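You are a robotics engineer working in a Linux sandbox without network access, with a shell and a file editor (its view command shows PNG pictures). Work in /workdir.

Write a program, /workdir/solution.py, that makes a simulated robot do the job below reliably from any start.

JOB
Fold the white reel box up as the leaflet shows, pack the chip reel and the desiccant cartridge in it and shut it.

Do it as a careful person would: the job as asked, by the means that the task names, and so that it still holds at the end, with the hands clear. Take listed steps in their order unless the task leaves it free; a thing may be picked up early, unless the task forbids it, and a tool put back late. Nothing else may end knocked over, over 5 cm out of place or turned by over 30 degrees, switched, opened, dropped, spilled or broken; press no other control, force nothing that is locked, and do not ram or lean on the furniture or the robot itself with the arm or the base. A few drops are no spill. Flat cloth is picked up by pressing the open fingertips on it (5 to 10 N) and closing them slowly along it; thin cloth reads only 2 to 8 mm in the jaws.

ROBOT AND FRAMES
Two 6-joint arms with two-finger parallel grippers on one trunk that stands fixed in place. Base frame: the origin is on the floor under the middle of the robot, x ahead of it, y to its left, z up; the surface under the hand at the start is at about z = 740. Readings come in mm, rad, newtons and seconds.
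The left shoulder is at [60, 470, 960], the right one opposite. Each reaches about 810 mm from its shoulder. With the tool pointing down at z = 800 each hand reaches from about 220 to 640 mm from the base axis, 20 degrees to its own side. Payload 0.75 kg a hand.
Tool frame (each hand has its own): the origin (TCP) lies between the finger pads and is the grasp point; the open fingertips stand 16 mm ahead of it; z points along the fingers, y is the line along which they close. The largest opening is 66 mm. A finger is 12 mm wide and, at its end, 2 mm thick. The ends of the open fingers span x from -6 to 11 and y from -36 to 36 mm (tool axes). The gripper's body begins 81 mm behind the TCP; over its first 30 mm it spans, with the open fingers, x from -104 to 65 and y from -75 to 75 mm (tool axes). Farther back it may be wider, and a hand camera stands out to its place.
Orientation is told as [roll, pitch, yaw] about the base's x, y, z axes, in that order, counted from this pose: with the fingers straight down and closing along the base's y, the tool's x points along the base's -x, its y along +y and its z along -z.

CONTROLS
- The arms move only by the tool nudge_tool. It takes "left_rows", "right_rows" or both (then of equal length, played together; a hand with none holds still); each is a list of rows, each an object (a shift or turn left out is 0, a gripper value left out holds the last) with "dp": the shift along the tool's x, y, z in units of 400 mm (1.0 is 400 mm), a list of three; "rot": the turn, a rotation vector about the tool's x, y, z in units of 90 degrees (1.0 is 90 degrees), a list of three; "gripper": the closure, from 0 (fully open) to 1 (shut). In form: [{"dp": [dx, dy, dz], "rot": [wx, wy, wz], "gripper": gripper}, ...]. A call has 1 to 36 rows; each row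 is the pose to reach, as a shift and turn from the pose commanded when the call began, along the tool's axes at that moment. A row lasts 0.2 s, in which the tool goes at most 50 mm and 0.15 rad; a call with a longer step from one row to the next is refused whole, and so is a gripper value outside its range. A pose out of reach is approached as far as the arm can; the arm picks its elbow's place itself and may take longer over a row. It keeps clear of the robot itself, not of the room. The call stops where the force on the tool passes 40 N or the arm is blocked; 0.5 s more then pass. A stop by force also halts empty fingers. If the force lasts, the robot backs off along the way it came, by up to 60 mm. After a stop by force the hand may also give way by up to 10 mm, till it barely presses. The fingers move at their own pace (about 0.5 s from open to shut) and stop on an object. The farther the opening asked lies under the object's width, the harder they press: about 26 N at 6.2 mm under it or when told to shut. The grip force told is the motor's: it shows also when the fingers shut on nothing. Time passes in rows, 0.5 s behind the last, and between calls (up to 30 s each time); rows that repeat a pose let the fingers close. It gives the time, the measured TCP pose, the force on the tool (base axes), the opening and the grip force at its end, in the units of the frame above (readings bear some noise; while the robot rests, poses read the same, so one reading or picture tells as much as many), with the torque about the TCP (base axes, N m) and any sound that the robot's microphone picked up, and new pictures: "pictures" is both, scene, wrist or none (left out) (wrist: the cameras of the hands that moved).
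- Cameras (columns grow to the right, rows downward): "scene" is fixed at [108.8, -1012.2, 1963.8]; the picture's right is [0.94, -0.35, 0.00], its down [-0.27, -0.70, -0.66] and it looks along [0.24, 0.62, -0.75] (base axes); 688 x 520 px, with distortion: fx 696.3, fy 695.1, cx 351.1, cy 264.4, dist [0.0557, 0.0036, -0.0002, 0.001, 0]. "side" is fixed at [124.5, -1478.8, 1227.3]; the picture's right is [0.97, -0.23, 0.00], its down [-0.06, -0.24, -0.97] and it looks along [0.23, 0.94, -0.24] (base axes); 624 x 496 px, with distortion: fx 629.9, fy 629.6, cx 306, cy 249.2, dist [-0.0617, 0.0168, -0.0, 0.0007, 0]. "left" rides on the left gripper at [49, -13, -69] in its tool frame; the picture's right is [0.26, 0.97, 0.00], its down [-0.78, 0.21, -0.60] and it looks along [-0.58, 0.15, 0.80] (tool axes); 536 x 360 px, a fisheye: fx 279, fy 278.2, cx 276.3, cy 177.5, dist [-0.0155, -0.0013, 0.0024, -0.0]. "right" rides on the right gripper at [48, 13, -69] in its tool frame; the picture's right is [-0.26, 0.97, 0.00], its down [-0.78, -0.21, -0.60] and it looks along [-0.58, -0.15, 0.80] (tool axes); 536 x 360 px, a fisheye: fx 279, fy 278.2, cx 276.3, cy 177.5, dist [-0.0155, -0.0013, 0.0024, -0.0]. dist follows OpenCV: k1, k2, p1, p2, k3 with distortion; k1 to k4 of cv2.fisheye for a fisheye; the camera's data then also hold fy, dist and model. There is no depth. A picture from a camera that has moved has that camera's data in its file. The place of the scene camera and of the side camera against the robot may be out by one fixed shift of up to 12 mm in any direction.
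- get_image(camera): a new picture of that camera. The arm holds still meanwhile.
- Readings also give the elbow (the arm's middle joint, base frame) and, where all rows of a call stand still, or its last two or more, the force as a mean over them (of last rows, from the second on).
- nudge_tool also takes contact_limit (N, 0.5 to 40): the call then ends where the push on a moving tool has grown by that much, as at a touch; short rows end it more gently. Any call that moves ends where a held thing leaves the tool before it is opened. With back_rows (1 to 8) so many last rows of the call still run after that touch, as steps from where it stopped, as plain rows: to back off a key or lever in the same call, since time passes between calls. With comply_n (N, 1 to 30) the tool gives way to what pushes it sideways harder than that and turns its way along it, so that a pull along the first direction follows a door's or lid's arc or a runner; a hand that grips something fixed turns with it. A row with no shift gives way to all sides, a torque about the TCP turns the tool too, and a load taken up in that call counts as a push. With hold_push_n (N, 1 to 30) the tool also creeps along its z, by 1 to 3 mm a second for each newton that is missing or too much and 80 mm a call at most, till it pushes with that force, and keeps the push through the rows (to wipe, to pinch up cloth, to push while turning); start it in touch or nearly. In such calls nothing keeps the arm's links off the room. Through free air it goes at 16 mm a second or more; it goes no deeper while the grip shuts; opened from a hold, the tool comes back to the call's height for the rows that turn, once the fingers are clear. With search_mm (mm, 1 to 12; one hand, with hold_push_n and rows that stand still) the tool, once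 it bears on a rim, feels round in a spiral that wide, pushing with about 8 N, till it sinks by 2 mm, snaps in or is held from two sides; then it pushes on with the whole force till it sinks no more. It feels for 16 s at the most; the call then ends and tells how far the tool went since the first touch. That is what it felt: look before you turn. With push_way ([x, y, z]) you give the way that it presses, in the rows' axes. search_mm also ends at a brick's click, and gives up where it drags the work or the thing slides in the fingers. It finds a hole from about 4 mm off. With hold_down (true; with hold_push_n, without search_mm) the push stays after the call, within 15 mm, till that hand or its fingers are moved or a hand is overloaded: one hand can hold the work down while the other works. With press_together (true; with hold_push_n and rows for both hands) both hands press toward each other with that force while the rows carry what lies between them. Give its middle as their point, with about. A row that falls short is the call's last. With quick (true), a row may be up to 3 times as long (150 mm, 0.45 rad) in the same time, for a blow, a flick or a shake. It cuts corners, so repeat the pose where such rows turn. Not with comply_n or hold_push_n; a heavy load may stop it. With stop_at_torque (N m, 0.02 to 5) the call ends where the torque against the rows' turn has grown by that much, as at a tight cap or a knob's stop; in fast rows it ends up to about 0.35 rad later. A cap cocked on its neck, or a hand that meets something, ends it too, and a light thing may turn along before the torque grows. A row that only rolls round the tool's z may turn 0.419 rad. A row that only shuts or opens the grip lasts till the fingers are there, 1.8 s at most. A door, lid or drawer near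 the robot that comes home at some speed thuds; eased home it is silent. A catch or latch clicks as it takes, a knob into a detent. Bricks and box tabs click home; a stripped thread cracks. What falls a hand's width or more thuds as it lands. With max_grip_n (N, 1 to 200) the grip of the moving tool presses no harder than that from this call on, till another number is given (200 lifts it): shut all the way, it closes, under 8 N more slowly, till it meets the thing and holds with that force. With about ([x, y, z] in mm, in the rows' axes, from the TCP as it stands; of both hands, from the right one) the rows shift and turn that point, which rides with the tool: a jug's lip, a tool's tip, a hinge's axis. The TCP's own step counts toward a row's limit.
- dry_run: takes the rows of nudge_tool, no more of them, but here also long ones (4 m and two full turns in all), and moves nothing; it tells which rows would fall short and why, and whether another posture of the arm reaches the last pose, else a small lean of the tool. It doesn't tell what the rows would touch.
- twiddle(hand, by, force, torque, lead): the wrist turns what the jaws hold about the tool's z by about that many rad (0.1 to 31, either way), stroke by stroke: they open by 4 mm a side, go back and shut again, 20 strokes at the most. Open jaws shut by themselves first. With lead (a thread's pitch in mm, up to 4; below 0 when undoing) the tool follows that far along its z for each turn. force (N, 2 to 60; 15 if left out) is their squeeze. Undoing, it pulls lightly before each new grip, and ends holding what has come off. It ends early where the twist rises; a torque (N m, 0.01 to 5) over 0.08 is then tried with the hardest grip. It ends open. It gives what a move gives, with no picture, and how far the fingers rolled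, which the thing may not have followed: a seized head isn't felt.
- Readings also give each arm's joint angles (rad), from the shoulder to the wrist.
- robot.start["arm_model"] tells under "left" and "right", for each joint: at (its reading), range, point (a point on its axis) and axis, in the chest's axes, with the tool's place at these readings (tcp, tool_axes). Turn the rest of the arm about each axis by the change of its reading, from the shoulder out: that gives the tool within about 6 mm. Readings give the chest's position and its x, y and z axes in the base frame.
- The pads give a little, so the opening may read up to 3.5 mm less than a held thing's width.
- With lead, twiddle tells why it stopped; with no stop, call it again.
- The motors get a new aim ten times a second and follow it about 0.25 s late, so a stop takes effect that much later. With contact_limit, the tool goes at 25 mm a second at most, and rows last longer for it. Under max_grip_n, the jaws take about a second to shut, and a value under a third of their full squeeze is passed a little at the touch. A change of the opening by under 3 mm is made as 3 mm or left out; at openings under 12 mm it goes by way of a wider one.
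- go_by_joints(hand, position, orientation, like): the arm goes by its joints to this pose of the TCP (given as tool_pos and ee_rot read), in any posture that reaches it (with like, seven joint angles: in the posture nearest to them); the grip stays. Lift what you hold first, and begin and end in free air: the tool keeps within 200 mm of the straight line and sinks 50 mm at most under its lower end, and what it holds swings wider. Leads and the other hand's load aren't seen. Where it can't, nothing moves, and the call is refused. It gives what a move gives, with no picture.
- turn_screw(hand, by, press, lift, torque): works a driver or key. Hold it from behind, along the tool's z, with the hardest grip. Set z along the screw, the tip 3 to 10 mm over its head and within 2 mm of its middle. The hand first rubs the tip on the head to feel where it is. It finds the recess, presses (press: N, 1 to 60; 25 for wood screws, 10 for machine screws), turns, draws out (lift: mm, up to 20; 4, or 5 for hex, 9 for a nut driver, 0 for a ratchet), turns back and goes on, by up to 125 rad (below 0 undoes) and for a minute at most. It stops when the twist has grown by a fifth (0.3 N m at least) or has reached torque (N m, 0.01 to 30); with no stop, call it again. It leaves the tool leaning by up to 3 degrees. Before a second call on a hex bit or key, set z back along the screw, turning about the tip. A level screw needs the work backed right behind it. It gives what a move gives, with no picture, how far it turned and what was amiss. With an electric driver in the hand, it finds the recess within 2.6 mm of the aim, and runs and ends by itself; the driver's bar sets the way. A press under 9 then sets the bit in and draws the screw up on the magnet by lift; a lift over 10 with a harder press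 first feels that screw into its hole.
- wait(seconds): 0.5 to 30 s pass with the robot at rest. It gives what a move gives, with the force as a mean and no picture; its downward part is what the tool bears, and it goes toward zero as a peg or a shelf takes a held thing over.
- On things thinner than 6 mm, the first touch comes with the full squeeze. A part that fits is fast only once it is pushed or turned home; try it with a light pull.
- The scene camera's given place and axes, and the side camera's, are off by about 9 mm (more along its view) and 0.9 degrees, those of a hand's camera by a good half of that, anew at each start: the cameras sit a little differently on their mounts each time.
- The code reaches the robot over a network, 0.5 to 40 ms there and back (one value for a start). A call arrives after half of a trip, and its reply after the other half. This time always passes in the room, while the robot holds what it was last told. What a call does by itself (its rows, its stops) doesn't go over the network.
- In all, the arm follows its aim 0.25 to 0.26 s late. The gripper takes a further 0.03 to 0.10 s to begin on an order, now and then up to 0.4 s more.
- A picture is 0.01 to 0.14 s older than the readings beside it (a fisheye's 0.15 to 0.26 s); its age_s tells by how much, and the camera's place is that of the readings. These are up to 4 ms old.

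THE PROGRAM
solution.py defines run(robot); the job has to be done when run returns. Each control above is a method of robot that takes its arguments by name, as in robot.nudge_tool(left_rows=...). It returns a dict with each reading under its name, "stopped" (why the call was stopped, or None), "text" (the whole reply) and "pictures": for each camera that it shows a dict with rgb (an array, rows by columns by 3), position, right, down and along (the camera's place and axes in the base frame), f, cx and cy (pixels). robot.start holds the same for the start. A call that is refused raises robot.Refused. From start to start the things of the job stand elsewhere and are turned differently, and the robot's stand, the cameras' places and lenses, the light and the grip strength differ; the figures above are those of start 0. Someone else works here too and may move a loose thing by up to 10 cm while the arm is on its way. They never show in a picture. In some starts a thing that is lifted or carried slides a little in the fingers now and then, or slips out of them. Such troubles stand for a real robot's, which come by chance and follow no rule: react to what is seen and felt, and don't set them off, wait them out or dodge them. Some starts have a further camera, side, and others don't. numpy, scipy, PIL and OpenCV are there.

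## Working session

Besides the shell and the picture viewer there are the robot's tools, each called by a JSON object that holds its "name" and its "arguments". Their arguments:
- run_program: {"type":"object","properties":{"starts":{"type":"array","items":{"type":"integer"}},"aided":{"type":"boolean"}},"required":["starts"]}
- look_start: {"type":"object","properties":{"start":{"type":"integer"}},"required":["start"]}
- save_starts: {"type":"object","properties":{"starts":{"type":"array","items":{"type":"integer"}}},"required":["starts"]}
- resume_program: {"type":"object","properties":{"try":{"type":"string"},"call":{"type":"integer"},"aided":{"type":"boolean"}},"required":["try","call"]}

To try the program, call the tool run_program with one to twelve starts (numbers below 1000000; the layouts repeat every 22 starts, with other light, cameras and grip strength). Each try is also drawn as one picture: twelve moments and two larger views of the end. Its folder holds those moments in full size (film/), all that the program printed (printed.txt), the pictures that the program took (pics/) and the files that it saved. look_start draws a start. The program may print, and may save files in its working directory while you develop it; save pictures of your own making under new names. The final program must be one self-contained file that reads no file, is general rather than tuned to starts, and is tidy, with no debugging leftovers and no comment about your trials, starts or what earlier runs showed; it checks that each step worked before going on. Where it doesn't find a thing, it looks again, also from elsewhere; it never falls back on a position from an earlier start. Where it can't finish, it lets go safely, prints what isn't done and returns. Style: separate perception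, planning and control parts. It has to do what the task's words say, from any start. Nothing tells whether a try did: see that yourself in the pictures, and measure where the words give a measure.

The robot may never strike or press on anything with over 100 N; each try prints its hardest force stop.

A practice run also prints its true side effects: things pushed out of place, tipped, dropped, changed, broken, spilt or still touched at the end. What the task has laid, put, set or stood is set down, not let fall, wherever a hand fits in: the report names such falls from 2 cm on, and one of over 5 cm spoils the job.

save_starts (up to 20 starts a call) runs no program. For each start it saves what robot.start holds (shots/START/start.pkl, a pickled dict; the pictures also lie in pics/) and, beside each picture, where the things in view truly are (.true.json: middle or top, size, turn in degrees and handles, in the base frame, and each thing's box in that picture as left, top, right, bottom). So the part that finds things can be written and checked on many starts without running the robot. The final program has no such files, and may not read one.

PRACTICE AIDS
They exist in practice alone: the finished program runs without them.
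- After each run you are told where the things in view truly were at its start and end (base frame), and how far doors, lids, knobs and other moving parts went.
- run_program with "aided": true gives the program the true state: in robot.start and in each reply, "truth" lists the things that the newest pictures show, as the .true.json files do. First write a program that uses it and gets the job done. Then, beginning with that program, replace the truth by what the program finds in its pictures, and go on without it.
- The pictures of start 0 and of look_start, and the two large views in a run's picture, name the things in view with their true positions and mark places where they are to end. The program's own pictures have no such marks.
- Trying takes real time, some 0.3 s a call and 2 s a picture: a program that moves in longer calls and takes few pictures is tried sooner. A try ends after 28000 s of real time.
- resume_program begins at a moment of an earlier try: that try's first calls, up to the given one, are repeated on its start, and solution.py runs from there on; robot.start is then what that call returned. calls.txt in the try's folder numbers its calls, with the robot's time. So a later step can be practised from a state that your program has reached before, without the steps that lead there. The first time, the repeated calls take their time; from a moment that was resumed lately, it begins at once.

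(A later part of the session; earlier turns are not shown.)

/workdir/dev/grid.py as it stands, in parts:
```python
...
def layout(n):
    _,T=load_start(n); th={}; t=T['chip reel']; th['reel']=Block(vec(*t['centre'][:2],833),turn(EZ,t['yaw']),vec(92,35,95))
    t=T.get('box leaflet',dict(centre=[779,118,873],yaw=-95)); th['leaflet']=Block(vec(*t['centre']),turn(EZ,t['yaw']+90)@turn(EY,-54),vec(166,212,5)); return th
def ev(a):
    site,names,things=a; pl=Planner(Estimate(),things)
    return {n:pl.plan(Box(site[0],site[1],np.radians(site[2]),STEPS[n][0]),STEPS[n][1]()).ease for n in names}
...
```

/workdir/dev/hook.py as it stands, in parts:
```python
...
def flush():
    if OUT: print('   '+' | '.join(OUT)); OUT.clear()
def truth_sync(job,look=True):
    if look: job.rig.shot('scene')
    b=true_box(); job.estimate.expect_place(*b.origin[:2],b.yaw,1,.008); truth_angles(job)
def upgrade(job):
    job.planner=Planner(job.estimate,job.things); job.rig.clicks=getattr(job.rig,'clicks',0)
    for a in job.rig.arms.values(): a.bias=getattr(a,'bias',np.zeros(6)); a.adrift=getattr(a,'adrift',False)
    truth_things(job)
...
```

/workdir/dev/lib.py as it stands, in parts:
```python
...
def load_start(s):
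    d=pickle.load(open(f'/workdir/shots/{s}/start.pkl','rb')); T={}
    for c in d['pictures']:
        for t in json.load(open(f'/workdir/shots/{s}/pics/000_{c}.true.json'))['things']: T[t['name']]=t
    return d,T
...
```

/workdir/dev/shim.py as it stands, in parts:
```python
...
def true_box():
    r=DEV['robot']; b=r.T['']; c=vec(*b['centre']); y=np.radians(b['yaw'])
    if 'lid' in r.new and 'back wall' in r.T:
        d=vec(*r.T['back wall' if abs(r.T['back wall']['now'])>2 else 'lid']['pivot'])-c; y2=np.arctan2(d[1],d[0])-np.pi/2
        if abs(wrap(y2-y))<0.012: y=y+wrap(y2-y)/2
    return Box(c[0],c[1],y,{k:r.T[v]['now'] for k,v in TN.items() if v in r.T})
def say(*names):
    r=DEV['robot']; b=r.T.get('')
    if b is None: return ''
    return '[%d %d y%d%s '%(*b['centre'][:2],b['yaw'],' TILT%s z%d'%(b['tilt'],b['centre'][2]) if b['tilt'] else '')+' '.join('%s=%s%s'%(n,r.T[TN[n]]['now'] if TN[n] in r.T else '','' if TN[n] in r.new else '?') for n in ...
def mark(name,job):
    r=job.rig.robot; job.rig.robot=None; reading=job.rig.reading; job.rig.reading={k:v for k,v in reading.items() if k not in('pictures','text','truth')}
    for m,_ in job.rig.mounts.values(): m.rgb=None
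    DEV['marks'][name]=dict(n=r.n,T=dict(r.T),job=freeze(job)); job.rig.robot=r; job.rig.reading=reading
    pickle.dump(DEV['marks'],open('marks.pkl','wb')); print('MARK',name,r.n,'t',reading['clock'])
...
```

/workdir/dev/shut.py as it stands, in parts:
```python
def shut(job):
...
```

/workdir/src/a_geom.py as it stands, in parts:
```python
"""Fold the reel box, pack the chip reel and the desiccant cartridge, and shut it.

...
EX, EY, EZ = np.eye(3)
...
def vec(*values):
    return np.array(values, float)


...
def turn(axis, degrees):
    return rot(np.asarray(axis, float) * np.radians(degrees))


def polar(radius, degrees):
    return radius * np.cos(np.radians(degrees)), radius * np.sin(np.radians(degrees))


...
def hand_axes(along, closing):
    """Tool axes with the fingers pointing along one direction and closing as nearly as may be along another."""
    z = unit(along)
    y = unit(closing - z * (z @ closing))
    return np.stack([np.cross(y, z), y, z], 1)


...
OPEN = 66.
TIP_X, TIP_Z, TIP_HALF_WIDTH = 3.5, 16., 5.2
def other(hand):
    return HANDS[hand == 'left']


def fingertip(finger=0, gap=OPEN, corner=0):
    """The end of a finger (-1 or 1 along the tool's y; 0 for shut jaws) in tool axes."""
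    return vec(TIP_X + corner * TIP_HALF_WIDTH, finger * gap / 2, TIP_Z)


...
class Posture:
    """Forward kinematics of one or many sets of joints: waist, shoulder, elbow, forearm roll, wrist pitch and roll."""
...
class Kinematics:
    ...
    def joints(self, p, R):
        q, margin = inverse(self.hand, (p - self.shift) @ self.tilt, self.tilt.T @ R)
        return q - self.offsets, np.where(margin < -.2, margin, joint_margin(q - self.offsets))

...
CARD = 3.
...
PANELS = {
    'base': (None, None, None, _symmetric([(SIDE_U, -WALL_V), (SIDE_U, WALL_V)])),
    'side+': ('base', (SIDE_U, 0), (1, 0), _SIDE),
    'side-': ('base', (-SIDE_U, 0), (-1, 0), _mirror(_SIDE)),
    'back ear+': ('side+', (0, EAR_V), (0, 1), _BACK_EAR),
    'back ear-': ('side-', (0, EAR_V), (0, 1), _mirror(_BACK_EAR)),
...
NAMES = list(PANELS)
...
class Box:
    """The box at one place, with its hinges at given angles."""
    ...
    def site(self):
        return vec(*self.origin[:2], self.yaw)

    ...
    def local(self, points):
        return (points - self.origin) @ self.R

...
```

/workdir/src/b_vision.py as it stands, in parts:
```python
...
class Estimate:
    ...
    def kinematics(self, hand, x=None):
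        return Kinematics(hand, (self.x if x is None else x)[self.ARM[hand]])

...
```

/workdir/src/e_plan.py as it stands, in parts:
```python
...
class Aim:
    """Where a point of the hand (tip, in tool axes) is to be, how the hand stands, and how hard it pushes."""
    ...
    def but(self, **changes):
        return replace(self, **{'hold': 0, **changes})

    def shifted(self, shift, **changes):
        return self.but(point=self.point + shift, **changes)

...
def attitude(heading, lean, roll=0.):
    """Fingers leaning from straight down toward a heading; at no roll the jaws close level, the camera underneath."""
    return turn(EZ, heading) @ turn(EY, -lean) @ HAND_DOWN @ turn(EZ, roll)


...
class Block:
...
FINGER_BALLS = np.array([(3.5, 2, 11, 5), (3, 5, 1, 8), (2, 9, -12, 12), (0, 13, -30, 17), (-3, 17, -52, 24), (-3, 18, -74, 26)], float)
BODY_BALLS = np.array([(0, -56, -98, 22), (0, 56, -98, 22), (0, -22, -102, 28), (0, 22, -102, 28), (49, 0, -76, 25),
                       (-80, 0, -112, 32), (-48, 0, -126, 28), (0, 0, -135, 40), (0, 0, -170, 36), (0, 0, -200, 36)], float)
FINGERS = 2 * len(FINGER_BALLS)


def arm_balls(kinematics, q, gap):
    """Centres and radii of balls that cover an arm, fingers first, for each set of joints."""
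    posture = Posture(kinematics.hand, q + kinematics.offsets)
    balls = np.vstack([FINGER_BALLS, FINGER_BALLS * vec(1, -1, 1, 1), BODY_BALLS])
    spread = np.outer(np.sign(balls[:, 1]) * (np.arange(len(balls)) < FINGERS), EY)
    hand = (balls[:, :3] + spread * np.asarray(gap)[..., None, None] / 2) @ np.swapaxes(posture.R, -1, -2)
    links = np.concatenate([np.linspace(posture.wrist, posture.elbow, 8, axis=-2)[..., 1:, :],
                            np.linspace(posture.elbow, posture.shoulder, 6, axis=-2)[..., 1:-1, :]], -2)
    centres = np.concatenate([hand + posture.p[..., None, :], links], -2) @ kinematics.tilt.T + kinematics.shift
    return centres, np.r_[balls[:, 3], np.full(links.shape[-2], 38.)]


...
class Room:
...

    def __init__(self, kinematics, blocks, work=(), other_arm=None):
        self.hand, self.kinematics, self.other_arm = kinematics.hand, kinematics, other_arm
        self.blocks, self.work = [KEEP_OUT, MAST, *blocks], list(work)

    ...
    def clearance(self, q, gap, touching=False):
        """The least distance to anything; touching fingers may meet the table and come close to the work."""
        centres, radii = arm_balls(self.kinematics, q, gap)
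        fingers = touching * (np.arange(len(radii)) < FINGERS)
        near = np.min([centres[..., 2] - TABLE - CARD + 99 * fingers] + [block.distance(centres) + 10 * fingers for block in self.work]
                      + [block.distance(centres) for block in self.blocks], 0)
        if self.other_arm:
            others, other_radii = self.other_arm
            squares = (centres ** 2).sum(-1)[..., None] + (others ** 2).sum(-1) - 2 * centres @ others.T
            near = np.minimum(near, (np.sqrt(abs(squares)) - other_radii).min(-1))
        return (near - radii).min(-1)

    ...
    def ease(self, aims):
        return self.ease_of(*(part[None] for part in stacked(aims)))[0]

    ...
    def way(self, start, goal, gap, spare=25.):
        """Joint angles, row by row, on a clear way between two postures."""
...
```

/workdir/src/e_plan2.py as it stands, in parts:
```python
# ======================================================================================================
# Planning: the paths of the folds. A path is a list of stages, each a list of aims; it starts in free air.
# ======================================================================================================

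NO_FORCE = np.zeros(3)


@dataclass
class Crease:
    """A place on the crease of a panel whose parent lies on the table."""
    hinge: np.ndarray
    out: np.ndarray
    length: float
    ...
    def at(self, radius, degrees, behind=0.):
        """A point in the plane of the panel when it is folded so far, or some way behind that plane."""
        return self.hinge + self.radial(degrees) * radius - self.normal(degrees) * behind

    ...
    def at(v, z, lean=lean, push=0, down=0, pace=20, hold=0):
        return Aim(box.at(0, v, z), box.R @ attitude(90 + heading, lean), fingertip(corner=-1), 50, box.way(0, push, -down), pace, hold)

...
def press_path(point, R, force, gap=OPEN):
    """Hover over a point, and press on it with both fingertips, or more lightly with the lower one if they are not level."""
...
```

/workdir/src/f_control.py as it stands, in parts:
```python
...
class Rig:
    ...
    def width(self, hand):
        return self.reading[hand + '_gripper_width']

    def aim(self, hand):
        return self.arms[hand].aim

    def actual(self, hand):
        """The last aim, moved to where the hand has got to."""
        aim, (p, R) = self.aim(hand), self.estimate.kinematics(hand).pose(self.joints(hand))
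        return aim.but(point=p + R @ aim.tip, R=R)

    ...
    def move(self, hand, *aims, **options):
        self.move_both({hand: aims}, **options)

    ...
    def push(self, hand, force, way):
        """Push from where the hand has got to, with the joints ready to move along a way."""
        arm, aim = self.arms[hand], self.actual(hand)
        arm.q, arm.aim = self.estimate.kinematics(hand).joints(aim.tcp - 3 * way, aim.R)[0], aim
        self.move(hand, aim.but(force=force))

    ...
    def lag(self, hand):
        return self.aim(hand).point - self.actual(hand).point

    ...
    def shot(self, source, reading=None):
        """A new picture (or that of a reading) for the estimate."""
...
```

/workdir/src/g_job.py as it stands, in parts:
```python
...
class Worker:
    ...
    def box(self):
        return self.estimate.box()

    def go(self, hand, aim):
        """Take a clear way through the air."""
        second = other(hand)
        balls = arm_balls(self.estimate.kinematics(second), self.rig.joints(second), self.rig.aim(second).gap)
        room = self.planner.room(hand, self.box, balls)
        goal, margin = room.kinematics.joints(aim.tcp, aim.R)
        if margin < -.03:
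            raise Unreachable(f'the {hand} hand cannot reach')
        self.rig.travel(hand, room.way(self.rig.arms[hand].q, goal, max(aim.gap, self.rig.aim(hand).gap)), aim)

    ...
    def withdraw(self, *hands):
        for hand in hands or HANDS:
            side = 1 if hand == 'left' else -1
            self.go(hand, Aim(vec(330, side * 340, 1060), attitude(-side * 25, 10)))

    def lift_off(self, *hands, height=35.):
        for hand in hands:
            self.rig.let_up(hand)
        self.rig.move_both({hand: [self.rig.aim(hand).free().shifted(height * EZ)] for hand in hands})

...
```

```bash
cd /workdir
python3 - <<'E'
s=open('src/e_plan2.py').read()
s=s.rstrip('\n')+'''


def take_reel_path(reel, slant, finger):
    """Grip the standing reel by its rim, some degrees from the top, and lift it out of its holder."""
    normal = reel.R[:, 1]
    outward = turn(normal, slant) @ EZ
    grip = Aim(reel.centre + (REEL_RADIUS - BITE) * outward, hand_axes(-outward, finger * normal), pace=15)
    return [[grip.shifted(75 * outward, pace=30)], [grip, grip.but(gap=0, hold=4)],
            [grip.shifted(12 * EZ, gap=0, pace=6), grip.shifted(75 * EZ, gap=0)]]


def lay_reel_path(box, heading, finger):
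    """From over a corner, stand the reel's far edge on the floor, and let its near edge down on the lower finger."""
    ahead = box.way(*polar(1, heading))

    def hand(lean):
        along = np.sin(np.radians(lean)) * ahead - np.cos(np.radians(lean)) * EZ
        return hand_axes(along, -finger * (EZ + ahead))

    def lowered(foot, slope, lean, gap, depth=BITE, pace=10):
        run, rise = polar(2 * REEL_RADIUS, slope)
        return Aim(box.at(0, 2, CARD + rise) + (foot - run) * ahead, hand(lean), fingertip(finger, gap) - depth * EZ, gap, pace=pace)

    standing = lowered(76, 40, 50, REEL_WIDTH).but(gap=0)
    arc = [lowered(*step) for step in ((77, 37, 50, 26), (79, 33, 48, 34), (81, 29, 45, 44), (83, 25, 41, 55), (86, 21, 36, OPEN), (89, 14, 30, OPEN))]
    last = lowered(89, 6, 24, OPEN, 0, 3).shifted(-5 * ahead, hold=1)
    return [[standing.shifted(95 * EZ - 12 * ahead, pace=30)], [standing.shifted(25 * EZ - 4 * ahead, pace=15), standing.but(pace=5, hold=1)],
            arc, [last], [last.shifted(30 * EZ, pace=10), last.shifted(90 * EZ, pace=30)]]


def cartridge_grip(centre, R, finger, lean):
    """The jaws across the width of the desiccant cartridge."""
    return Aim(centre - 2 * EZ, turn(R[:, 1], lean) @ hand_axes(-EZ, finger * R[:, 1]), fingertip() - 2 * EZ, pace=15)


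def take_cartridge_path(cartridge, finger, lean):
    grip = cartridge_grip(cartridge.centre, cartridge.R, finger, lean)
    return [[grip.shifted(70 * EZ, pace=30)], [grip, grip.but(gap=0, hold=4)], [grip.shifted(10 * EZ, gap=0, pace=6), grip.shifted(70 * EZ, gap=0)]]


def lay_cartridge_path(box, heading, finger, lean):
    grip = cartridge_grip(box.at(0, 0, CARD + REEL_WIDTH + CARTRIDGE[2]), box.R @ turn(EZ, heading), finger, lean).but(gap=0)
    return [[grip.shifted(90 * EZ, pace=30)], [grip.shifted(12 * EZ), grip.but(force=-2 * EZ, pace=4, hold=1)],
            [grip.but(gap=60, hold=3)], [grip.shifted(90 * EZ, gap=60, pace=20)]]

'''
open('src/e_plan2.py','w').write(s)
s=open('src/a_geom.py').read()
s=s.rstrip('\n')+'''


# ======================================================================================================
# Models: the things to pack
# ======================================================================================================

REEL_RADIUS, REEL_WIDTH, REEL_HEIGHT, BITE = 89., 18., 835., 24.
CARTRIDGE = vec(56, 36, 17) / 2


'''
open('src/a_geom.py','w').write(s)
s=open('src/e_plan.py').read()
s=s.replace('''def arm_balls(kinematics, q, gap):
    """Centres and radii of balls that cover an arm, fingers first, for each set of joints."""
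    posture = Posture(kinematics.hand, q + kinematics.offsets)
    balls = np.vstack([FINGER_BALLS, FINGER_BALLS * vec(1, -1, 1, 1), BODY_BALLS])''','''LOAD_BALLS = {None: np.zeros((0, 4)), 'cartridge': np.array([(TIP_X + x, 0, 10, 24) for x in (-14, 14)]),
              'reel': np.array([(TIP_X + x, 0, TIP_Z + REEL_RADIUS - BITE + z, 30) for x, z in (polar(64, a) for a in range(0, 360, 40))])}


def arm_balls(kinematics, q, gap, load=None):
    """Centres and radii of balls that cover an arm, fingers first, for each set of joints."""
    posture = Posture(kinematics.hand, q + kinematics.offsets)
    balls = np.vstack([FINGER_BALLS, FINGER_BALLS * vec(1, -1, 1, 1), BODY_BALLS, LOAD_BALLS[load]])''')
s=s.replace("FINGERS = 2 * len(FINGER_BALLS)\n\n\nLOAD","FINGERS = 2 * len(FINGER_BALLS)\nLOAD")
s=s.replace("def __init__(self, kinematics, blocks, work=(), other_arm=None):\n        self.hand, self.kinematics, self.other_arm = kinematics.hand, kinematics, other_arm",
"def __init__(self, kinematics, blocks, work=(), other_arm=None, load=None):\n        self.hand, self.kinematics, self.other_arm, self.load = kinematics.hand, kinematics, other_arm, load")
s=s.replace("        centres, radii = arm_balls(self.kinematics, q, gap)\n        fingers","        centres, radii = arm_balls(self.kinematics, q, gap, self.load)\n        fingers")
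open('src/e_plan.py','w').write(s)
s=open('src/g_job.py').read()
s=s.replace('''    def go(self, hand, aim):
        """Take a clear way through the air."""''','''    def go(self, hand, aim, load=None):
        """Take a clear way through the air."""''').replace("        goal, margin = room.kinematics.joints(aim.tcp, aim.R)","        room.load = load\n        goal, margin = room.kinematics.joints(aim.tcp, aim.R)")
open('src/g_job.py','w').write(s)
E
cat > dev/x1.py <<'E'
def trial(robot,job):
    upgrade(job); truth_sync(job); rig=job.rig; T=robot.T; b=job.box; print(say('back','lid'))
    def rep(t,cam='scene'):
        rig.shot(cam); r=T['chip reel']; print(t,say(),'' if 'chip reel' in robot.new else '?',true_box().local(vec(*r['centre'])).round(0),'tilt',r.get('tilt'),'w',rig.width('right'),'F',rig.reading['right_ft_force'],(-rig.lag('right')@b.R).round(0))
    t=T['chip reel']; print(t); reel=Block(vec(*t['centre']),turn(EZ,t['yaw']),vec(89,9,89)); held=job.things.pop('reel')
    room=job.planner.room('right',b); room2=job.planner.room('right',b,touches=('side+','side-','front')); best=[]
    for f in (1,-1):
        for f2 in (1,-1):
            e1,sl=max((room.ease(sum(take_reel_path(reel,sl,f),[]))-abs(sl)/100,sl) for sl in (0,-15,15,-30,30))
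            e2,hd=max((room2.ease(sum(lay_reel_path(b,hd,f2),[])),hd) for hd in (45,135,-45)); best.append((min(e1,e2),e1,e2,f,f2,sl,hd))
    print(np.array(best)); _,_,_,f,f2,sl,hd=max(best); P=take_reel_path(reel,sl,f); Q=lay_reel_path(b,hd,f2)
    job.things['reel']=held; job.go('right',P[0][0]); rig.shot('right'); del job.things['reel']
    rig.move('right',*P[1]); rep('grip'); rig.move('right',*P[2]); rep('lift')
    job.go('right',Q[0][0],'reel'); rep('over'); rig.shot('right'); mark('over',job)
    rig.move('right',*Q[1]); rep('stand'); rig.move('right',*Q[2][:3]); rep('arc1'); rig.move('right',*Q[2][3:]); rep('arc2'); rig.shot('right')
    rig.move('right',*Q[3]); rep('last'); rig.move('right',*Q[4]); rep('off'); rig.shot('right'); job.withdraw(); mark('reel',job); flush()
E
dev/mk "pre hook x1" 071_start17 raised && python3 dev/fake.py 17 | head -12
```

```text
call 308
back lid
{'name': 'chip reel', 'centre': [626.0, -257.0, 835.0], 'size': [178.0, 178.0, 18.0], 'yaw': 32.0, 'tilt': 90, 'foot_top_z': [744.0, 926.0]}
[[  0.8   0.8   1.    1.    1.  -15.  135. ]
 [  0.8   0.8   1.    1.   -1.  -15.  135. ]
 [  0.5   0.5   1.   -1.    1.  -30.  135. ]
 [  0.5   0.5   1.   -1.   -1.  -30.  135. ]]
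grip  ? [260. -78.  95.] tilt 90 w 0.0 F [0.5, 1.0, -4.1] [-0. -0. -0.]
lift  ? [260. -78.  95.] tilt 90 w 0.0 F [0.5, 1.0, -4.1] [ 0.  0. -0.]
over  ? [260. -78.  95.] tilt 90 w 0.0 F [0.5, 1.0, -4.1] [-0.  0. -0.]
MARK over 312 t 778.0
stand  ? [260. -78.  95.] tilt 90 w 0.0 F [0.5, 1.0, -4.1] [-0.  0. -0.]
arc1  ? [260. -78.  95.] tilt 90 w 44.0 F [0.5, 1.0, -4.1] [-0.  0. -0.]
```

{"name": "resume_program", "arguments": {"try": "071_start17", "call": 308, "aided": true}}

```text
start 17: the program ran to its end; ended at 796 s after 23 calls; force stops 0; side effects: none; picture: runs/079_start17/film.png
truly, at the start (base frame, mm): white reel box middle [413.0, 61.0, 741.0], turned -21.0 degrees; chip reel middle [626.0, -257.0, 835.0], turned 32.0 degrees; white reel box inside top [414.0, 63.0, 743.0], turned -21.0 degrees; desiccant cartridge middle [373.0, 518.0, 748.0], turned 145.0 degrees; white reel box left back ear middle [339.0, 236.0, 741.0], turned to 0.0 degrees (shut 90.0, open 0.0); white reel box back wall middle [462.0, 189.0, 741.0], turned to -0.0 degrees (shut 90.0, open 0.0); white reel box left side middle [290.0, 108.0, 741.0], turned to 0.0 degrees (shut 90.0, open 0.0); white reel box left lid wing middle [396.0, 360.0, 741.0], turned to 0.0 degrees (shut 90.0, open 0.0); white reel box lid middle [509.0, 312.0, 741.0], turned to 0.0 degrees (shut 90.0, open 0.0); white reel box right back ear middle [585.0, 142.0, 741.0], turned to 0.0 degrees (shut 90.0, open 0.0); white reel box right side middle [537.0, 14.0, 741.0], turned to 0.0 degrees (shut 90.0, open 0.0); white reel box left front ear middle [241.0, -20.0, 741.0], turned to -0.0 degrees (shut 90.0, open 0.0); white reel box right lid wing middle [625.0, 272.0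, 741.0], turned to 0.0 degrees (shut 90.0, open 0.0); white reel box front wall middle [364.0, -67.0, 741.0], turned to -0.0 degrees (shut 90.0, open 0.0); white reel box lid flap middle [555.0, 432.0, 741.0], turned to 0.0 degrees (shut 90.0, open 0.0); white reel box wall top middle [354.0, -94.0, 741.0], turned to -0.0 degrees (shut 90.0, open 0.0)
truly, at the end (base frame, mm): white reel box middle [377.0, -148.0, 741.0], turned -7.0 degrees; chip reel middle [378.0, -152.0, 752.0], turned -67.0 degrees; white reel box inside top [377.0, -146.0, 743.0], turned -7.0 degrees; desiccant cartridge middle [373.0, 518.0, 748.0], turned 145.0 degrees; white reel box lid flap middle [416.0, 151.0, 940.0], turned to 58.4 degrees (shut 90.0, open 0.0); white reel box wall top middle [363.0, -256.0, 793.0], turned to 82.0 degrees (shut 90.0, open 0.0); white reel box front wall middle [362.0, -259.0, 767.0], turned to 89.5 degrees (shut 90.0, open 0.0); white reel box inner wall middle [363.0, -252.0, 768.0], turned to 97.1 degrees (shut 90.0, open 0.0); white reel box left lid wing middle [302.0, 82.0, 862.0], turned to 85.9 degrees (shut 90.0, open 0.0); white reel box lid middle [407.0, 80.0, 845.0], turned to 8.2 degrees (shut 90.0, open 0.0); white reel box left side middle [271.0, -134.0, 767.0], turned to 88.8 degrees (shut 90.0, open 0.0); white reel box right side middle [482.0, -162.0, 767.0], turned to 90.2 degrees (shut 90.0, open 0.0); white reel box right lid wing middle [505.0, 55.0, 862.0], turned to 94.7 degrees (shut 90.0, open 0.0); white reel box left back ear middle [313.0, -28.0, 768.0], turned to 84.2 degrees (shut 90.0, open 0.0); white reel box right back ear middle [468.0, -49.0, 767.0], turned to 86.1 degrees (shut 90.0, open 0.0); reel holder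 middle [624.0, -258.0, 761.0], turned -58.0 degrees
truly, parts that move: white reel box left back ear turns from 90 (shut) to 0 (open) degrees: 0 at the start, 0 to 90 on the way, 84.2 at the end; white reel box back wall turns from 90 (shut) to 0 (open) degrees: -0 at the start, -0.1 to 90.5 on the way, 35.8 at the end; white reel box left side turns from 90 (shut) to 0 (open) degrees: 0 at the start, 0 to 90.3 on the way, 88.8 at the end; white reel box left lid wing turns from 90 (shut) to 0 (open) degrees: 0 at the start, 0 to 85.9 on the way, 85.9 at the end; white reel box lid turns from 90 (shut) to 0 (open) degrees: 0 at the start, -1.7 to 23.2 on the way, 8.2 at the end; white reel box right back ear turns from 90 (shut) to 0 (open) degrees: 0 at the start, 0 to 90 on the way, 86.1 at the end; white reel box right side turns from 90 (shut) to 0 (open) degrees: 0 at the start, 0 to 91.5 on the way, 90.2 at the end; white reel box left front ear turns from 90 (shut) to 0 (open) degrees: -0 at the start, -0 to -0 on the way, -0 at the end
[377 -148 y-7 back=36.0? lid=8.3]
{'name': 'chip reel', 'centre': [626.0, -257.0, 835.0], 'size': [178.0, 178.0, 18.0], 'yaw': 32.0, 'tilt': 90, 'foot_top_z': [744.0, 926.0]}
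[[  0.8   0.8   1.    1.    1.  -15.  135. ]
 [  0.8   0.8   1.    1.   -1.  -15.  135. ]
 [  0.5   0.5   1.   -1.    1.  -30.  135. ]
 [  0.5   0.5   1.   -1.   -1.  -30.  135. ]]
grip [377 -148 y-7 ]  [261. -77.  95.] tilt 90 w 18.3 F [3.4, 0.1, 3.4] [-1. -2. -3.]
lift [377 -148 y-7 ]  [260. -76. 168.] tilt 90 w 18.3 F [-14.1, -4.7, -6.3] [-0. -0. -4.]
over [377 -148 y-7 ]  [ -4.  -2. 159.] tilt 139 w 18.3 F [11.9, 3.8, -3.4] [ 0. -1. -2.]
MARK over 318 t 779.2
stand [377 -148 y-7 ]  [-11.   8.  68.] tilt 140 w 18.3 F [1.5, -1.5, 4.8] [-0. -1.  1.]
arc1 [377 -148 y-7 ]  [-8.  5. 53.] tilt 152 w 43.7 F [11.1, 2.2, -4.7] [ 2. -1.  1.]
arc2 [377 -148 y-7 ]  [-8.  4. 29.] tilt 169 w 65.9 F [1.2, 0.3, 3.3] [ 1. -2.  1.]
last [377 -148 y-7 ]  [ 1. -5. 26.] tilt 171 w 65.7 F [4.5, 2.4, -5.7] [-3.  0.  1.]
off [377 -148 y-7 ]  [ 1. -4. 12.] tilt 180 w 65.9 F [0.7, 1.2, -4.6] [1. 2. 3.]
MARK reel 331 t 795.9
```

```bash
cd /workdir && ls runs/079_start17/pics | tr '\n' ' ' && python3 - <<'E'
import cv2,glob,numpy as np
fs=sorted(glob.glob('/workdir/runs/079_start17/pics/*right.png'))[-4:]
ims=[cv2.imread(f) for f in fs]; cv2.imwrite('/workdir/v/a.png',np.vstack([np.hstack(ims[:2]),np.hstack(ims[2:])]))
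E
grep -i -o "thud[^.]*\|slid[^.]*" runs/079_start17/texts.txt | head
```

```text
370_scene.json 370_scene.png 371_scene.json 371_scene.png 373_right.json 373_right.png 375_scene.json 375_scene.png 377_scene.json 377_scene.png 379_scene.json 379_scene.png 380_right.json 380_right.png 382_scene.json 382_scene.png 384_scene.json 384_scene.png 386_scene.json 386_scene.png 387_right.json 387_right.png 389_scene.json 389_scene.png 391_scene.json 391_scene.png 392_right.json 392_right.png 
```

View /workdir/v/a.png

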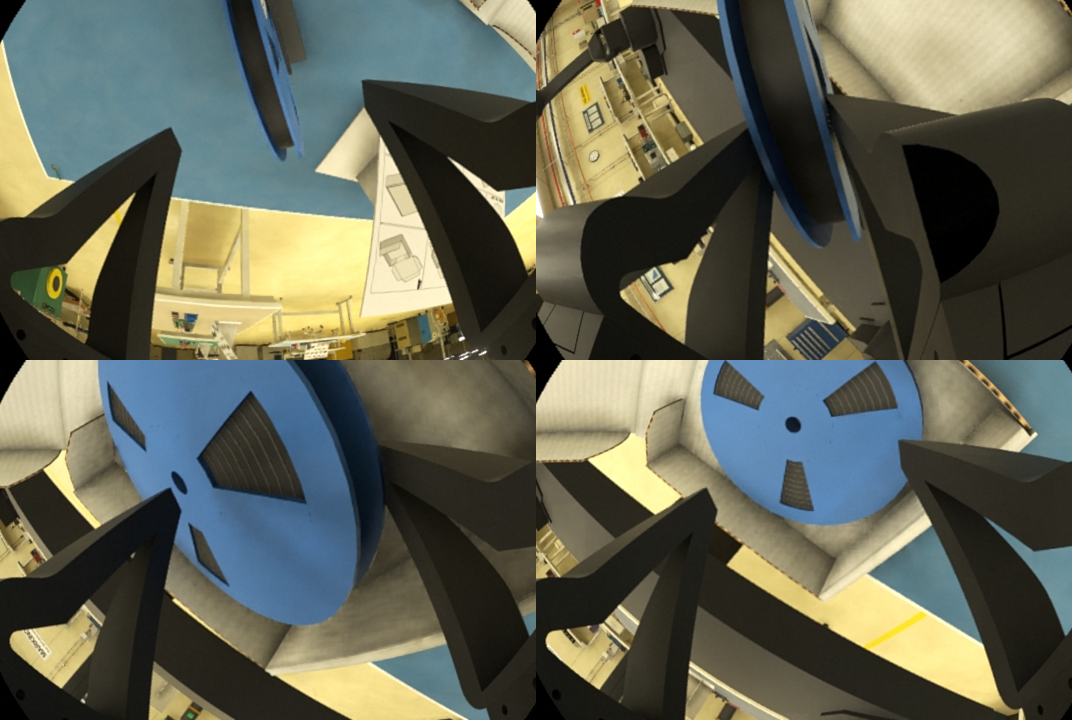

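```bash
cd /workdir && cat > dev/first.py <<'E'
exec(open('/workdir/dev/grid.py').read().split("if __name__")[0])
def one(n):
    _,T=load_start(n); t=T['white reel box']; site=(*t['centre'][:2],t['yaw']); b=Box(site[0],site[1],np.radians(site[2]))
    pts=np.vstack([[b.at(*p) for p in PANELS[k][3]] for k in NAMES])
    r=ev((site,['roll+','fold+','roll-','fold-'],layout(n)))
    return '%2d (%d,%d,%d) minx %d maxx %d | '%(n,*site,pts[:,0].min(),pts[:,0].max())+' '.join('%5.2f'%max(v,-9) for v in r.values())+' | reel %d %d %d des %d %d'%(*T['chip reel']['centre'][:2],T['chip reel']['yaw'],*T['desiccant cartridge']['centre'][:2])
from multiprocessing import Pool
with Pool(2) as p: print('\n'.join(p.map(one,range(22))))
E
time python3 dev/first.py
python3 - <<'E'
import cv2,numpy as np
ims=[cv2.resize(cv2.imread(f'/workdir/shots/{s}/pics/000_scene.png'),(400,300),interpolation=cv2.INTER_AREA) for s in range(20)]
cv2.imwrite('/workdir/v/a.png',np.vstack([np.hstack(ims[i:i+5]) for i in range(0,20,5)]))
E
```

```text
 0 (437,-51,13) minx 216 maxx 623 |  0.03  0.01 -0.28  0.39 | reel 527 -387 13 des 558 379
 1 (397,-148,12) minx 181 maxx 581 | -1.50  0.24 -0.69 -1.23 | reel 391 -429 30 des 569 283
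 2 (436,159,26) minx 150 maxx 642 | -0.95  0.41  0.48 -0.48 | reel 405 -290 1 des 554 492
 3 (465,-149,11) minx 255 maxx 647 | -0.41 -9.00 -9.00 -0.45 | reel 525 -423 -7 des 531 311
 4 (366,-94,-5) minx 197 maxx 541 | -9.00  0.57  0.20 -9.00 | reel 580 -347 1 des 557 426
 5 (474,-44,18) minx 226 maxx 669 |  0.13 -0.21 -9.00  0.66 | reel 617 -295 28 des 329 446
 6 (459,-12,-5) minx 290 maxx 634 |  0.08 -9.00 -9.00  0.30 | reel 393 -392 -12 des 471 480
 7 (426,-142,-9) minx 248 maxx 624 |  0.65  0.30  0.69  0.73 | reel 424 -453 -19 des 624 326
 8 (475,-7,14) minx 248 maxx 663 |  0.70 -0.18 -9.00  0.11 | reel 599 -306 37 des 382 498
 9 (416,-117,10) minx 211 maxx 596 | -0.13 -0.17 -9.00 -0.18 | reel 535 -374 15 des 532 332
10 (459,-57,27) minx 169 maxx 666 |  0.10  0.68  0.57  0.85 | reel 416 -447 -31 des 516 396
11 (442,88,-2) minx 280 maxx 603 |  0.58 -0.12 -9.00  0.53 | reel 514 -313 13 des 329 555
12 (364,3,21) minx 102 maxx 563 | -1.92  0.89  0.20 -0.08 | reel 539 -321 21 des 492 321
13 (427,291,146) minx 109 maxx 643 | -8.35 -1.50 -1.92 -1.50 | reel 529 -282 -10 des 467 600
14 (421,-126,24) minx 144 maxx 625 | -1.30  0.28  0.15 -0.12 | reel 582 -443 31 des 267 421
15 (472,-77,16) minx 235 maxx 663 | -0.12 -9.00 -9.00  0.06 | reel 573 -429 -14 des 469 442
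16 (474,-109,36) minx 149 maxx 691 | -1.29  0.40  0.46  0.50 | reel 688 -412 -32 des 380 383
17 (413,61,-21) minx 213 maxx 674 |  0.39  0.66  0.33  0.56 | reel 626 -257 32 des 373 518
18 (375,-74,16) minx 138 maxx 566 | -9.00  0.69 -0.06 -0.18 | reel 496 -401 -27 des 462 386
19 (406,-68,6) minx 224 maxx 577 | -0.19 -0.25 -9.00 -0.02 | reel 649 -297 -12 des 415 452
20 (391,-140,5) minx 215 maxx 559 | -9.00  0.53 -0.08 -9.00 | reel 471 -445 2 des 455 370
21 (413,59,-3) minx 249 maxx 576 | -0.11  0.26 -0.04 -0.02 | reel 475 -314 34 des 449 547
real	0m22.503s
user	0m35.202s
sys	0m2.335s
```

View /workdir/v/a.png

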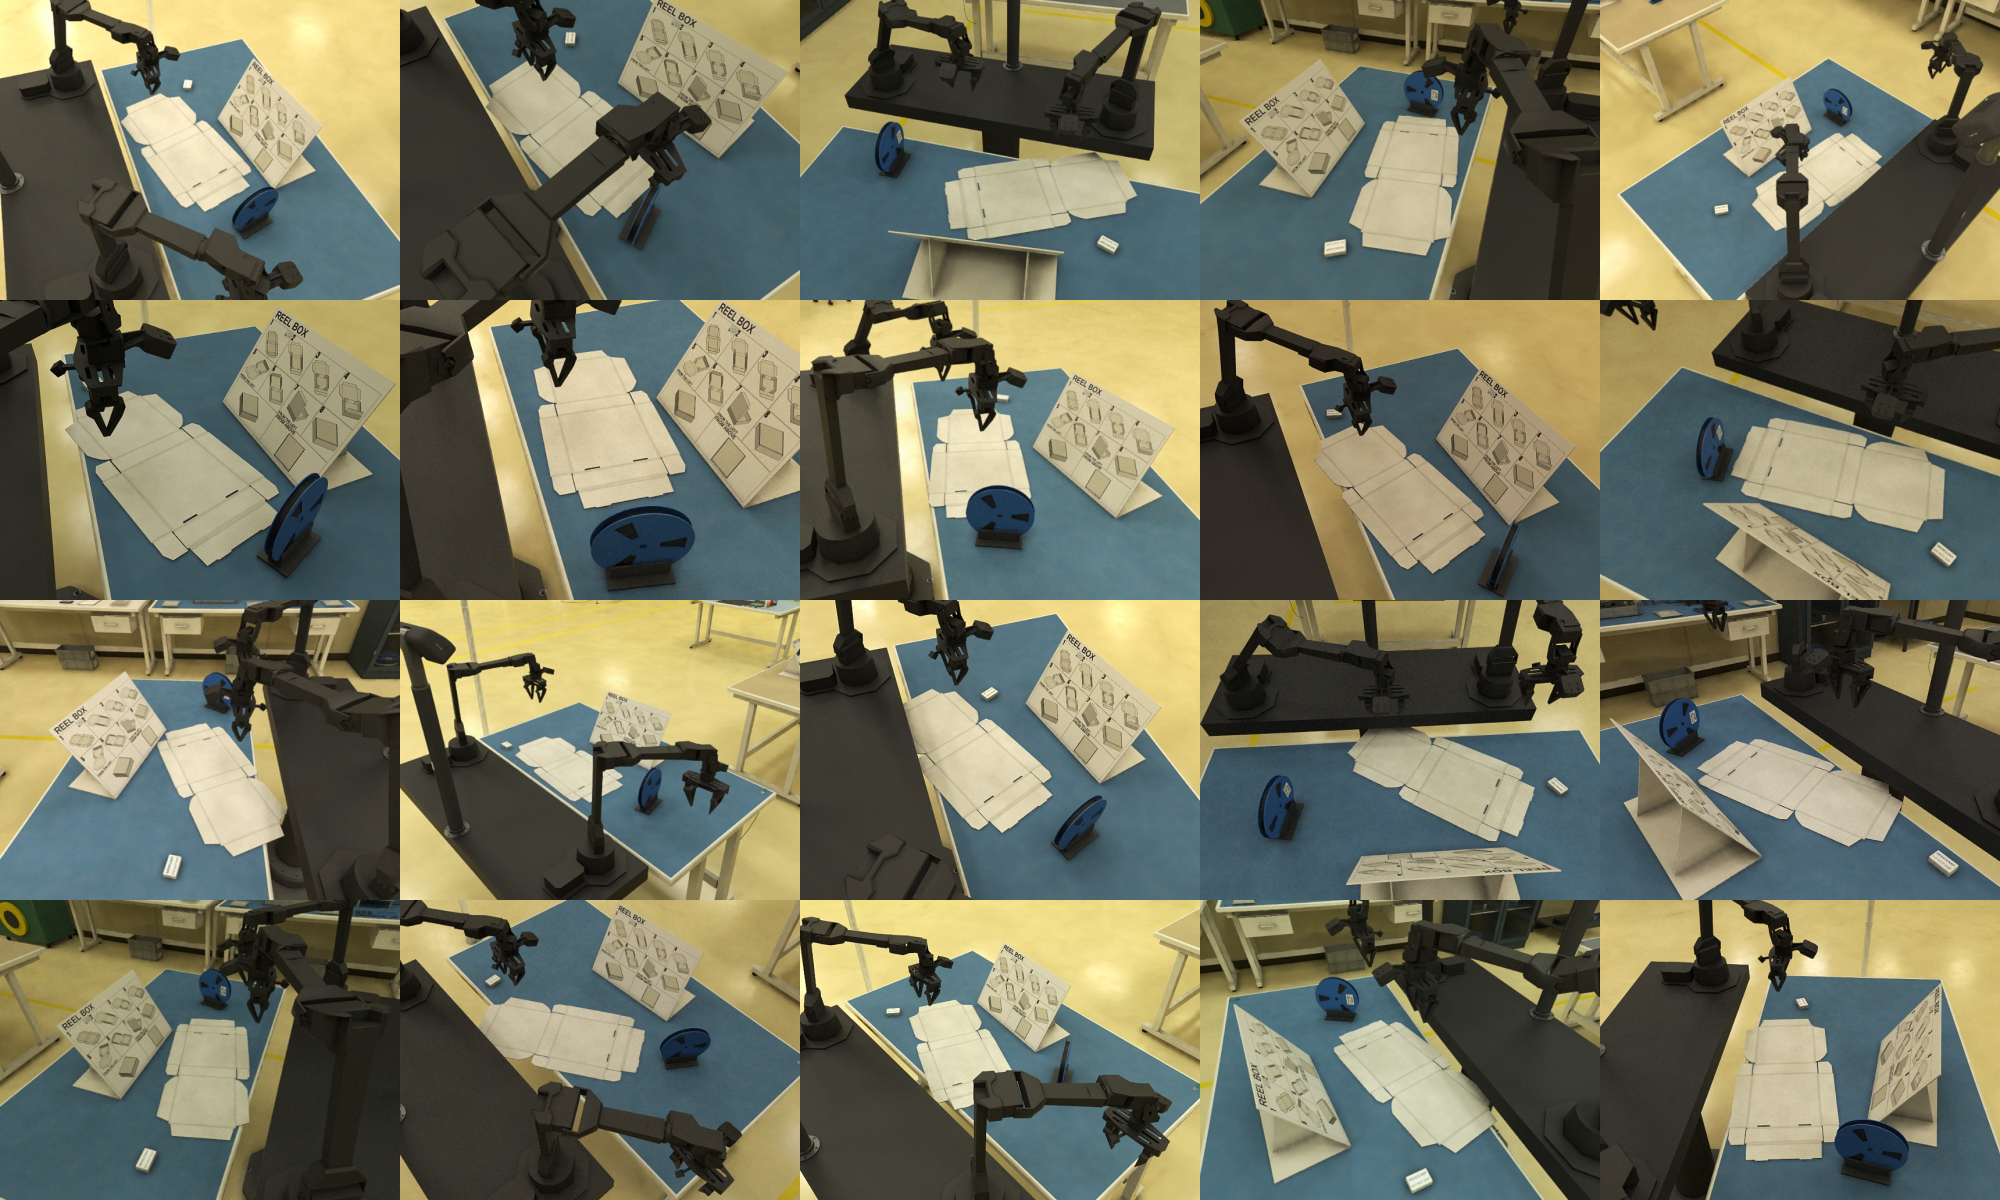

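```bash
cd /workdir && cat > dev/x1.py <<'E'
def trial(robot,job):
    upgrade(job); truth_sync(job); rig=job.rig; job.withdraw()
    for k,(lean,roll,gap,N,way) in enumerate(((2,0,40,4,0),(2,0,40,10,180),(25,0,40,4,90),(25,0,40,10,270),(25,0,40,10,0),(45,0,40,6,180),(30,90,66,6,0),(45,90,66,6,180),(45,90,66,3,90),(25,0,0,6,270))):
        truth_sync(job); b=job.box; p=b.at(0,60,CARD); R=attitude(55,lean,roll); P=press_path(p,R,N,gap); d=turn(EZ,55+way)@EX
        job.go('right',P[0][0]); near,press=P[1]; rig.move('right',near,press.but(force=-3*EZ,hold=1)); rig.push('right',-N*EZ,-EZ); a=rig.actual('right'); rig.shot('scene'); b0=true_box()
        rig.move('right',a.but(force=-N*EZ+.5*N*d),a.shifted(40*d,force=-N*EZ+.5*N*d,pace=5,hold=1)); a1=rig.actual('right'); rig.shot('scene'); b1=true_box()
        mv=b1.at(*b0.local(a.point))-a.point
        print((lean,roll,gap,N,way),'tip',((a1.point-a.point)@d).round(1),'dz',(a1.point-a.point)[2].round(1),'card',(mv@d).round(1),'yaw',np.degrees(b1.yaw-b0.yaw).round(1),'F',rig.reading['right_ft_force']); job.lift_off('right')
E
dev/mk "pre hook x1" 025_start17 cal && python3 dev/fake.py 17 | tail -2
```

```text
call 24
go:1574 < trial:1859 sol.Unreachable: the right hand cannot reach
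cpu 0 s
```

{"name": "resume_program", "arguments": {"try": "025_start17", "call": 24, "aided": true}}

```text
start 17: the program ran to its end; ended at 39 s after 4 calls; force stops 0; side effects: none; picture: runs/080_start17/film.png
truly, at the start (base frame, mm): white reel box middle [413.0, 61.0, 741.0], turned -21.0 degrees; chip reel middle [626.0, -257.0, 835.0], turned 32.0 degrees; white reel box inside top [414.0, 63.0, 743.0], turned -21.0 degrees; desiccant cartridge middle [373.0, 518.0, 748.0], turned 145.0 degrees; white reel box left back ear middle [339.0, 236.0, 741.0], turned to 0.0 degrees (shut 90.0, open 0.0); white reel box back wall middle [462.0, 189.0, 741.0], turned to -0.0 degrees (shut 90.0, open 0.0); white reel box left side middle [290.0, 108.0, 741.0], turned to 0.0 degrees (shut 90.0, open 0.0); white reel box left lid wing middle [396.0, 360.0, 741.0], turned to 0.0 degrees (shut 90.0, open 0.0); white reel box lid middle [509.0, 312.0, 741.0], turned to 0.0 degrees (shut 90.0, open 0.0); white reel box right back ear middle [585.0, 142.0, 741.0], turned to 0.0 degrees (shut 90.0, open 0.0); white reel box right side middle [537.0, 14.0, 741.0], turned to 0.0 degrees (shut 90.0, open 0.0); white reel box left front ear middle [241.0, -20.0, 741.0], turned to -0.0 degrees (shut 90.0, open 0.0); white reel box right lid wing middle [625.0, 272.0, 741.0], turned to 0.0 degrees (shut 90.0, open 0.0); white reel box front wall middle [364.0, -67.0, 741.0], turned to -0.0 degrees (shut 90.0, open 0.0); white reel box lid flap middle [555.0, 432.0, 741.0], turned to 0.0 degrees (shut 90.0, open 0.0); white reel box wall top middle [354.0, -94.0, 741.0], turned to -0.0 degrees (shut 90.0, open 0.0)
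truly, at the end (base frame, mm): white reel box middle [413.0, 61.0, 741.0], turned -21.0 degrees; chip reel middle [626.0, -257.0, 835.0], turned 32.0 degrees; white reel box inside top [414.0, 63.0, 743.0], turned -21.0 degrees; desiccant cartridge middle [373.0, 518.0, 748.0], turned 145.0 degrees; white reel box left lid wing middle [396.0, 360.0, 741.0], turned to 0.0 degrees (shut 90.0, open 0.0); white reel box left back ear middle [339.0, 236.0, 741.0], turned to 0.0 degrees (shut 90.0, open 0.0); white reel box lid middle [509.0, 312.0, 741.0], turned to 0.0 degrees (shut 90.0, open 0.0); white reel box back wall middle [462.0, 189.0, 741.0], turned to -0.0 degrees (shut 90.0, open 0.0); white reel box inner wall middle [344.0, -121.0, 741.0], turned to 0.0 degrees (shut 90.0, open 0.0); white reel box left side middle [290.0, 108.0, 741.0], turned to 0.0 degrees (shut 90.0, open 0.0); white reel box lid flap middle [555.0, 432.0, 741.0], turned to 0.0 degrees (shut 90.0, open 0.0); white reel box wall top middle [354.0, -94.0, 741.0], turned to -0.0 degrees (shut 90.0, open 0.0); white reel box front wall middle [364.0, -67.0, 741.0], turned to -0.0 degrees (shut 90.0, open 0.0); white reel box right front ear middle [487.0, -115.0, 741.0], turned to -0.0 degrees (shut 90.0, open 0.0); reel holder middle [624.0, -258.0, 761.0], turned -58.0 degrees; white reel box right lid wing middle [625.0, 272.0, 741.0], turned to 0.0 degrees (shut 90.0, open 0.0)
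truly, parts that move: white reel box left back ear turns from 90 (shut) to 0 (open) degrees: 0 at the start, 0 to 0 on the way, 0 at the end; white reel box back wall turns from 90 (shut) to 0 (open) degrees: -0 at the start, -0 to -0 on the way, -0 at the end; white reel box left side turns from 90 (shut) to 0 (open) degrees: 0 at the start, 0 to 0 on the way, 0 at the end; white reel box left lid wing turns from 90 (shut) to 0 (open) degrees: 0 at the start, 0 to 0 on the way, 0 at the end; white reel box lid turns from 90 (shut) to 0 (open) degrees: 0 at the start, 0 to 0 on the way, 0 at the end; white reel box right back ear turns from 90 (shut) to 0 (open) degrees: 0 at the start, 0 to 0 on the way, 0 at the end; white reel box right side turns from 90 (shut) to 0 (open) degrees: 0 at the start, 0 to 0 on the way, 0 at the end; white reel box left front ear turns from 90 (shut) to 0 (open) degrees: -0 at the start, -0 to -0 on the way, -0 at the end
go:1574 < trial:1859 <run_path>.Unreachable: the right hand cannot reach
```

```bash
cd /workdir && sed -i "s/'right'/'left'/g; s/right_ft/left_ft/; s/attitude(55/attitude(-45/; s/turn(EZ,55+way)/turn(EZ,-45+way)/" dev/x1.py && dev/mk "pre hook x1" 025_start17 cal && python3 dev/fake.py 17 | tail -2
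```

```text
call 24
go:1574 < trial:1859 sol.Unreachable: the left hand cannot reach
cpu 0 s
```

```bash
cd /workdir && python3 - <<'E'
s=open('dev/x1.py').read()
s=s.replace("R=attitude(-45,lean,roll); P=press_path(p,R,N,gap);","room=job.planner.room('left'); P=max((press_path(p,attitude(-45+sw,lean,roll+r2),N,gap) for sw in (0,-25,25) for r2 in (0,180)),key=lambda P:room.ease(sum(P,[])));print('e%.1f'%room.ease(sum(P,[])),end=' ');").replace("(45,0,40,6,180)","(38,0,40,6,180)").replace("(45,90,66,6,180),(45,90,66,3,90)","(38,90,66,6,180),(38,90,66,3,90)")
open('dev/x1.py','w').write(s)
E
dev/mk "pre hook x1" 025_start17 cal && python3 dev/fake.py 17 | cut -c1-50
```

```text
call 24
e1.0 (2, 0, 40, 4, 0) tip 40.0 dz 0.0 card 0.0 yaw
e1.0 (2, 0, 40, 10, 180) tip 40.0 dz 0.0 card 0.0 
e-0.1 (25, 0, 40, 4, 90) tip 40.0 dz 0.0 card 0.0 
e-0.1 (25, 0, 40, 10, 270) tip 40.0 dz 0.0 card 0.
e-0.1 (25, 0, 40, 10, 0) tip 40.0 dz 0.0 card 0.0 
e-0.3 (38, 0, 40, 6, 180) tip 40.0 dz 0.0 card 0.0
e-0.1 (30, 90, 66, 6, 0) tip 40.0 dz 0.0 card 0.0 
e-0.3 (38, 90, 66, 6, 180) tip 40.0 dz 0.0 card 0.
e-0.3 (38, 90, 66, 3, 90) tip 40.0 dz 0.0 card 0.0
e-0.1 (25, 0, 0, 6, 270) tip 40.0 dz 0.0 card 0.0 
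cpu 0 s
```

```bash
cd /workdir && cat > dev/x1.py <<'E'
def trial(robot,job):
    upgrade(job); truth_sync(job); rig=job.rig; job.withdraw()
    for k,(h,lean,roll,gap,N,way) in enumerate((('left',2,0,40,4,0),('left',2,0,40,10,180),('left',12,0,40,4,90),('left',12,0,40,10,270),('right',35,0,40,10,0),('right',40,0,40,6,180),('right',35,0,40,6,90),('right',35,90,66,6,0),('right',42,90,66,6,180),('right',42,90,66,3,90),('right',35,0,0,6,270))):
        truth_sync(job); b=job.box; p=b.at(0,60,CARD); az=-45 if h=='left' else 57; job.withdraw(other(h))
        room=job.planner.room(h); P=max((press_path(p,attitude(az+sw,lean,roll+r2),N,gap) for sw in (0,-25,25) for r2 in (0,180)),key=lambda P:room.ease(sum(P,[]))); d=turn(EZ,az+way)@EX
        job.go(h,P[0][0]); near,press=P[1]; rig.move(h,near,press.but(force=-3*EZ,hold=1)); rig.push(h,-N*EZ,-EZ); a=rig.actual(h); rig.shot('scene'); b0=true_box()
        rig.move(h,a.but(force=-N*EZ+.5*N*d),a.shifted(40*d,force=-N*EZ+.5*N*d,pace=5,hold=1)); a1=rig.actual(h); rig.shot('scene'); b1=true_box()
        mv=b1.at(*b0.local(a.point))-a.point
        print('e%.1f'%room.ease(sum(P,[])),(lean,roll,gap,N,way),'tip',((a1.point-a.point)@d).round(1),'dz',(a1.point-a.point)[2].round(1),'card',(mv@d).round(1),'yaw',np.degrees(b1.yaw-b0.yaw).round(1),'F',rig.reading[h+'_ft_force']); job.lift_off(h)
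E
dev/mk "pre hook x1" 025_start17 cal && python3 dev/fake.py 17 | cut -c1-40
```

```text
call 24
e1.0 (2, 0, 40, 4, 0) tip 40.0 dz 0.0 ca
e1.0 (2, 0, 40, 10, 180) tip 40.0 dz 0.0
e0.7 (12, 0, 40, 4, 90) tip 40.0 dz -0.0
e0.7 (12, 0, 40, 10, 270) tip 40.0 dz 0.
move_both:1452 < move:1444 < trial:1861 
cpu 0 s
```

```bash
cd /workdir && sed -i "s/p=b.at(0,60,CARD)/p=b.at(0,60 if h=='left' else -20,CARD)/" dev/x1.py && dev/mk "pre hook x1" 025_start17 cal && python3 dev/fake.py 17 | cut -c1-40
```

```text
call 24
e1.0 (2, 0, 40, 4, 0) tip 40.0 dz 0.0 ca
e1.0 (2, 0, 40, 10, 180) tip 40.0 dz 0.0
e0.7 (12, 0, 40, 4, 90) tip 40.0 dz -0.0
e0.7 (12, 0, 40, 10, 270) tip 40.0 dz 0.
e0.4 (35, 0, 40, 10, 0) tip 40.0 dz 0.0 
e0.2 (40, 0, 40, 6, 180) tip 40.0 dz 0.0
e0.4 (35, 0, 40, 6, 90) tip 40.0 dz -0.0
e0.6 (35, 90, 66, 6, 0) tip 40.0 dz -0.0
e0.3 (42, 90, 66, 6, 180) tip 40.0 dz 0.
e0.3 (42, 90, 66, 3, 90) tip 40.0 dz 0.0
e0.4 (35, 0, 0, 6, 270) tip 40.0 dz 0.0 
cpu 0 s
```

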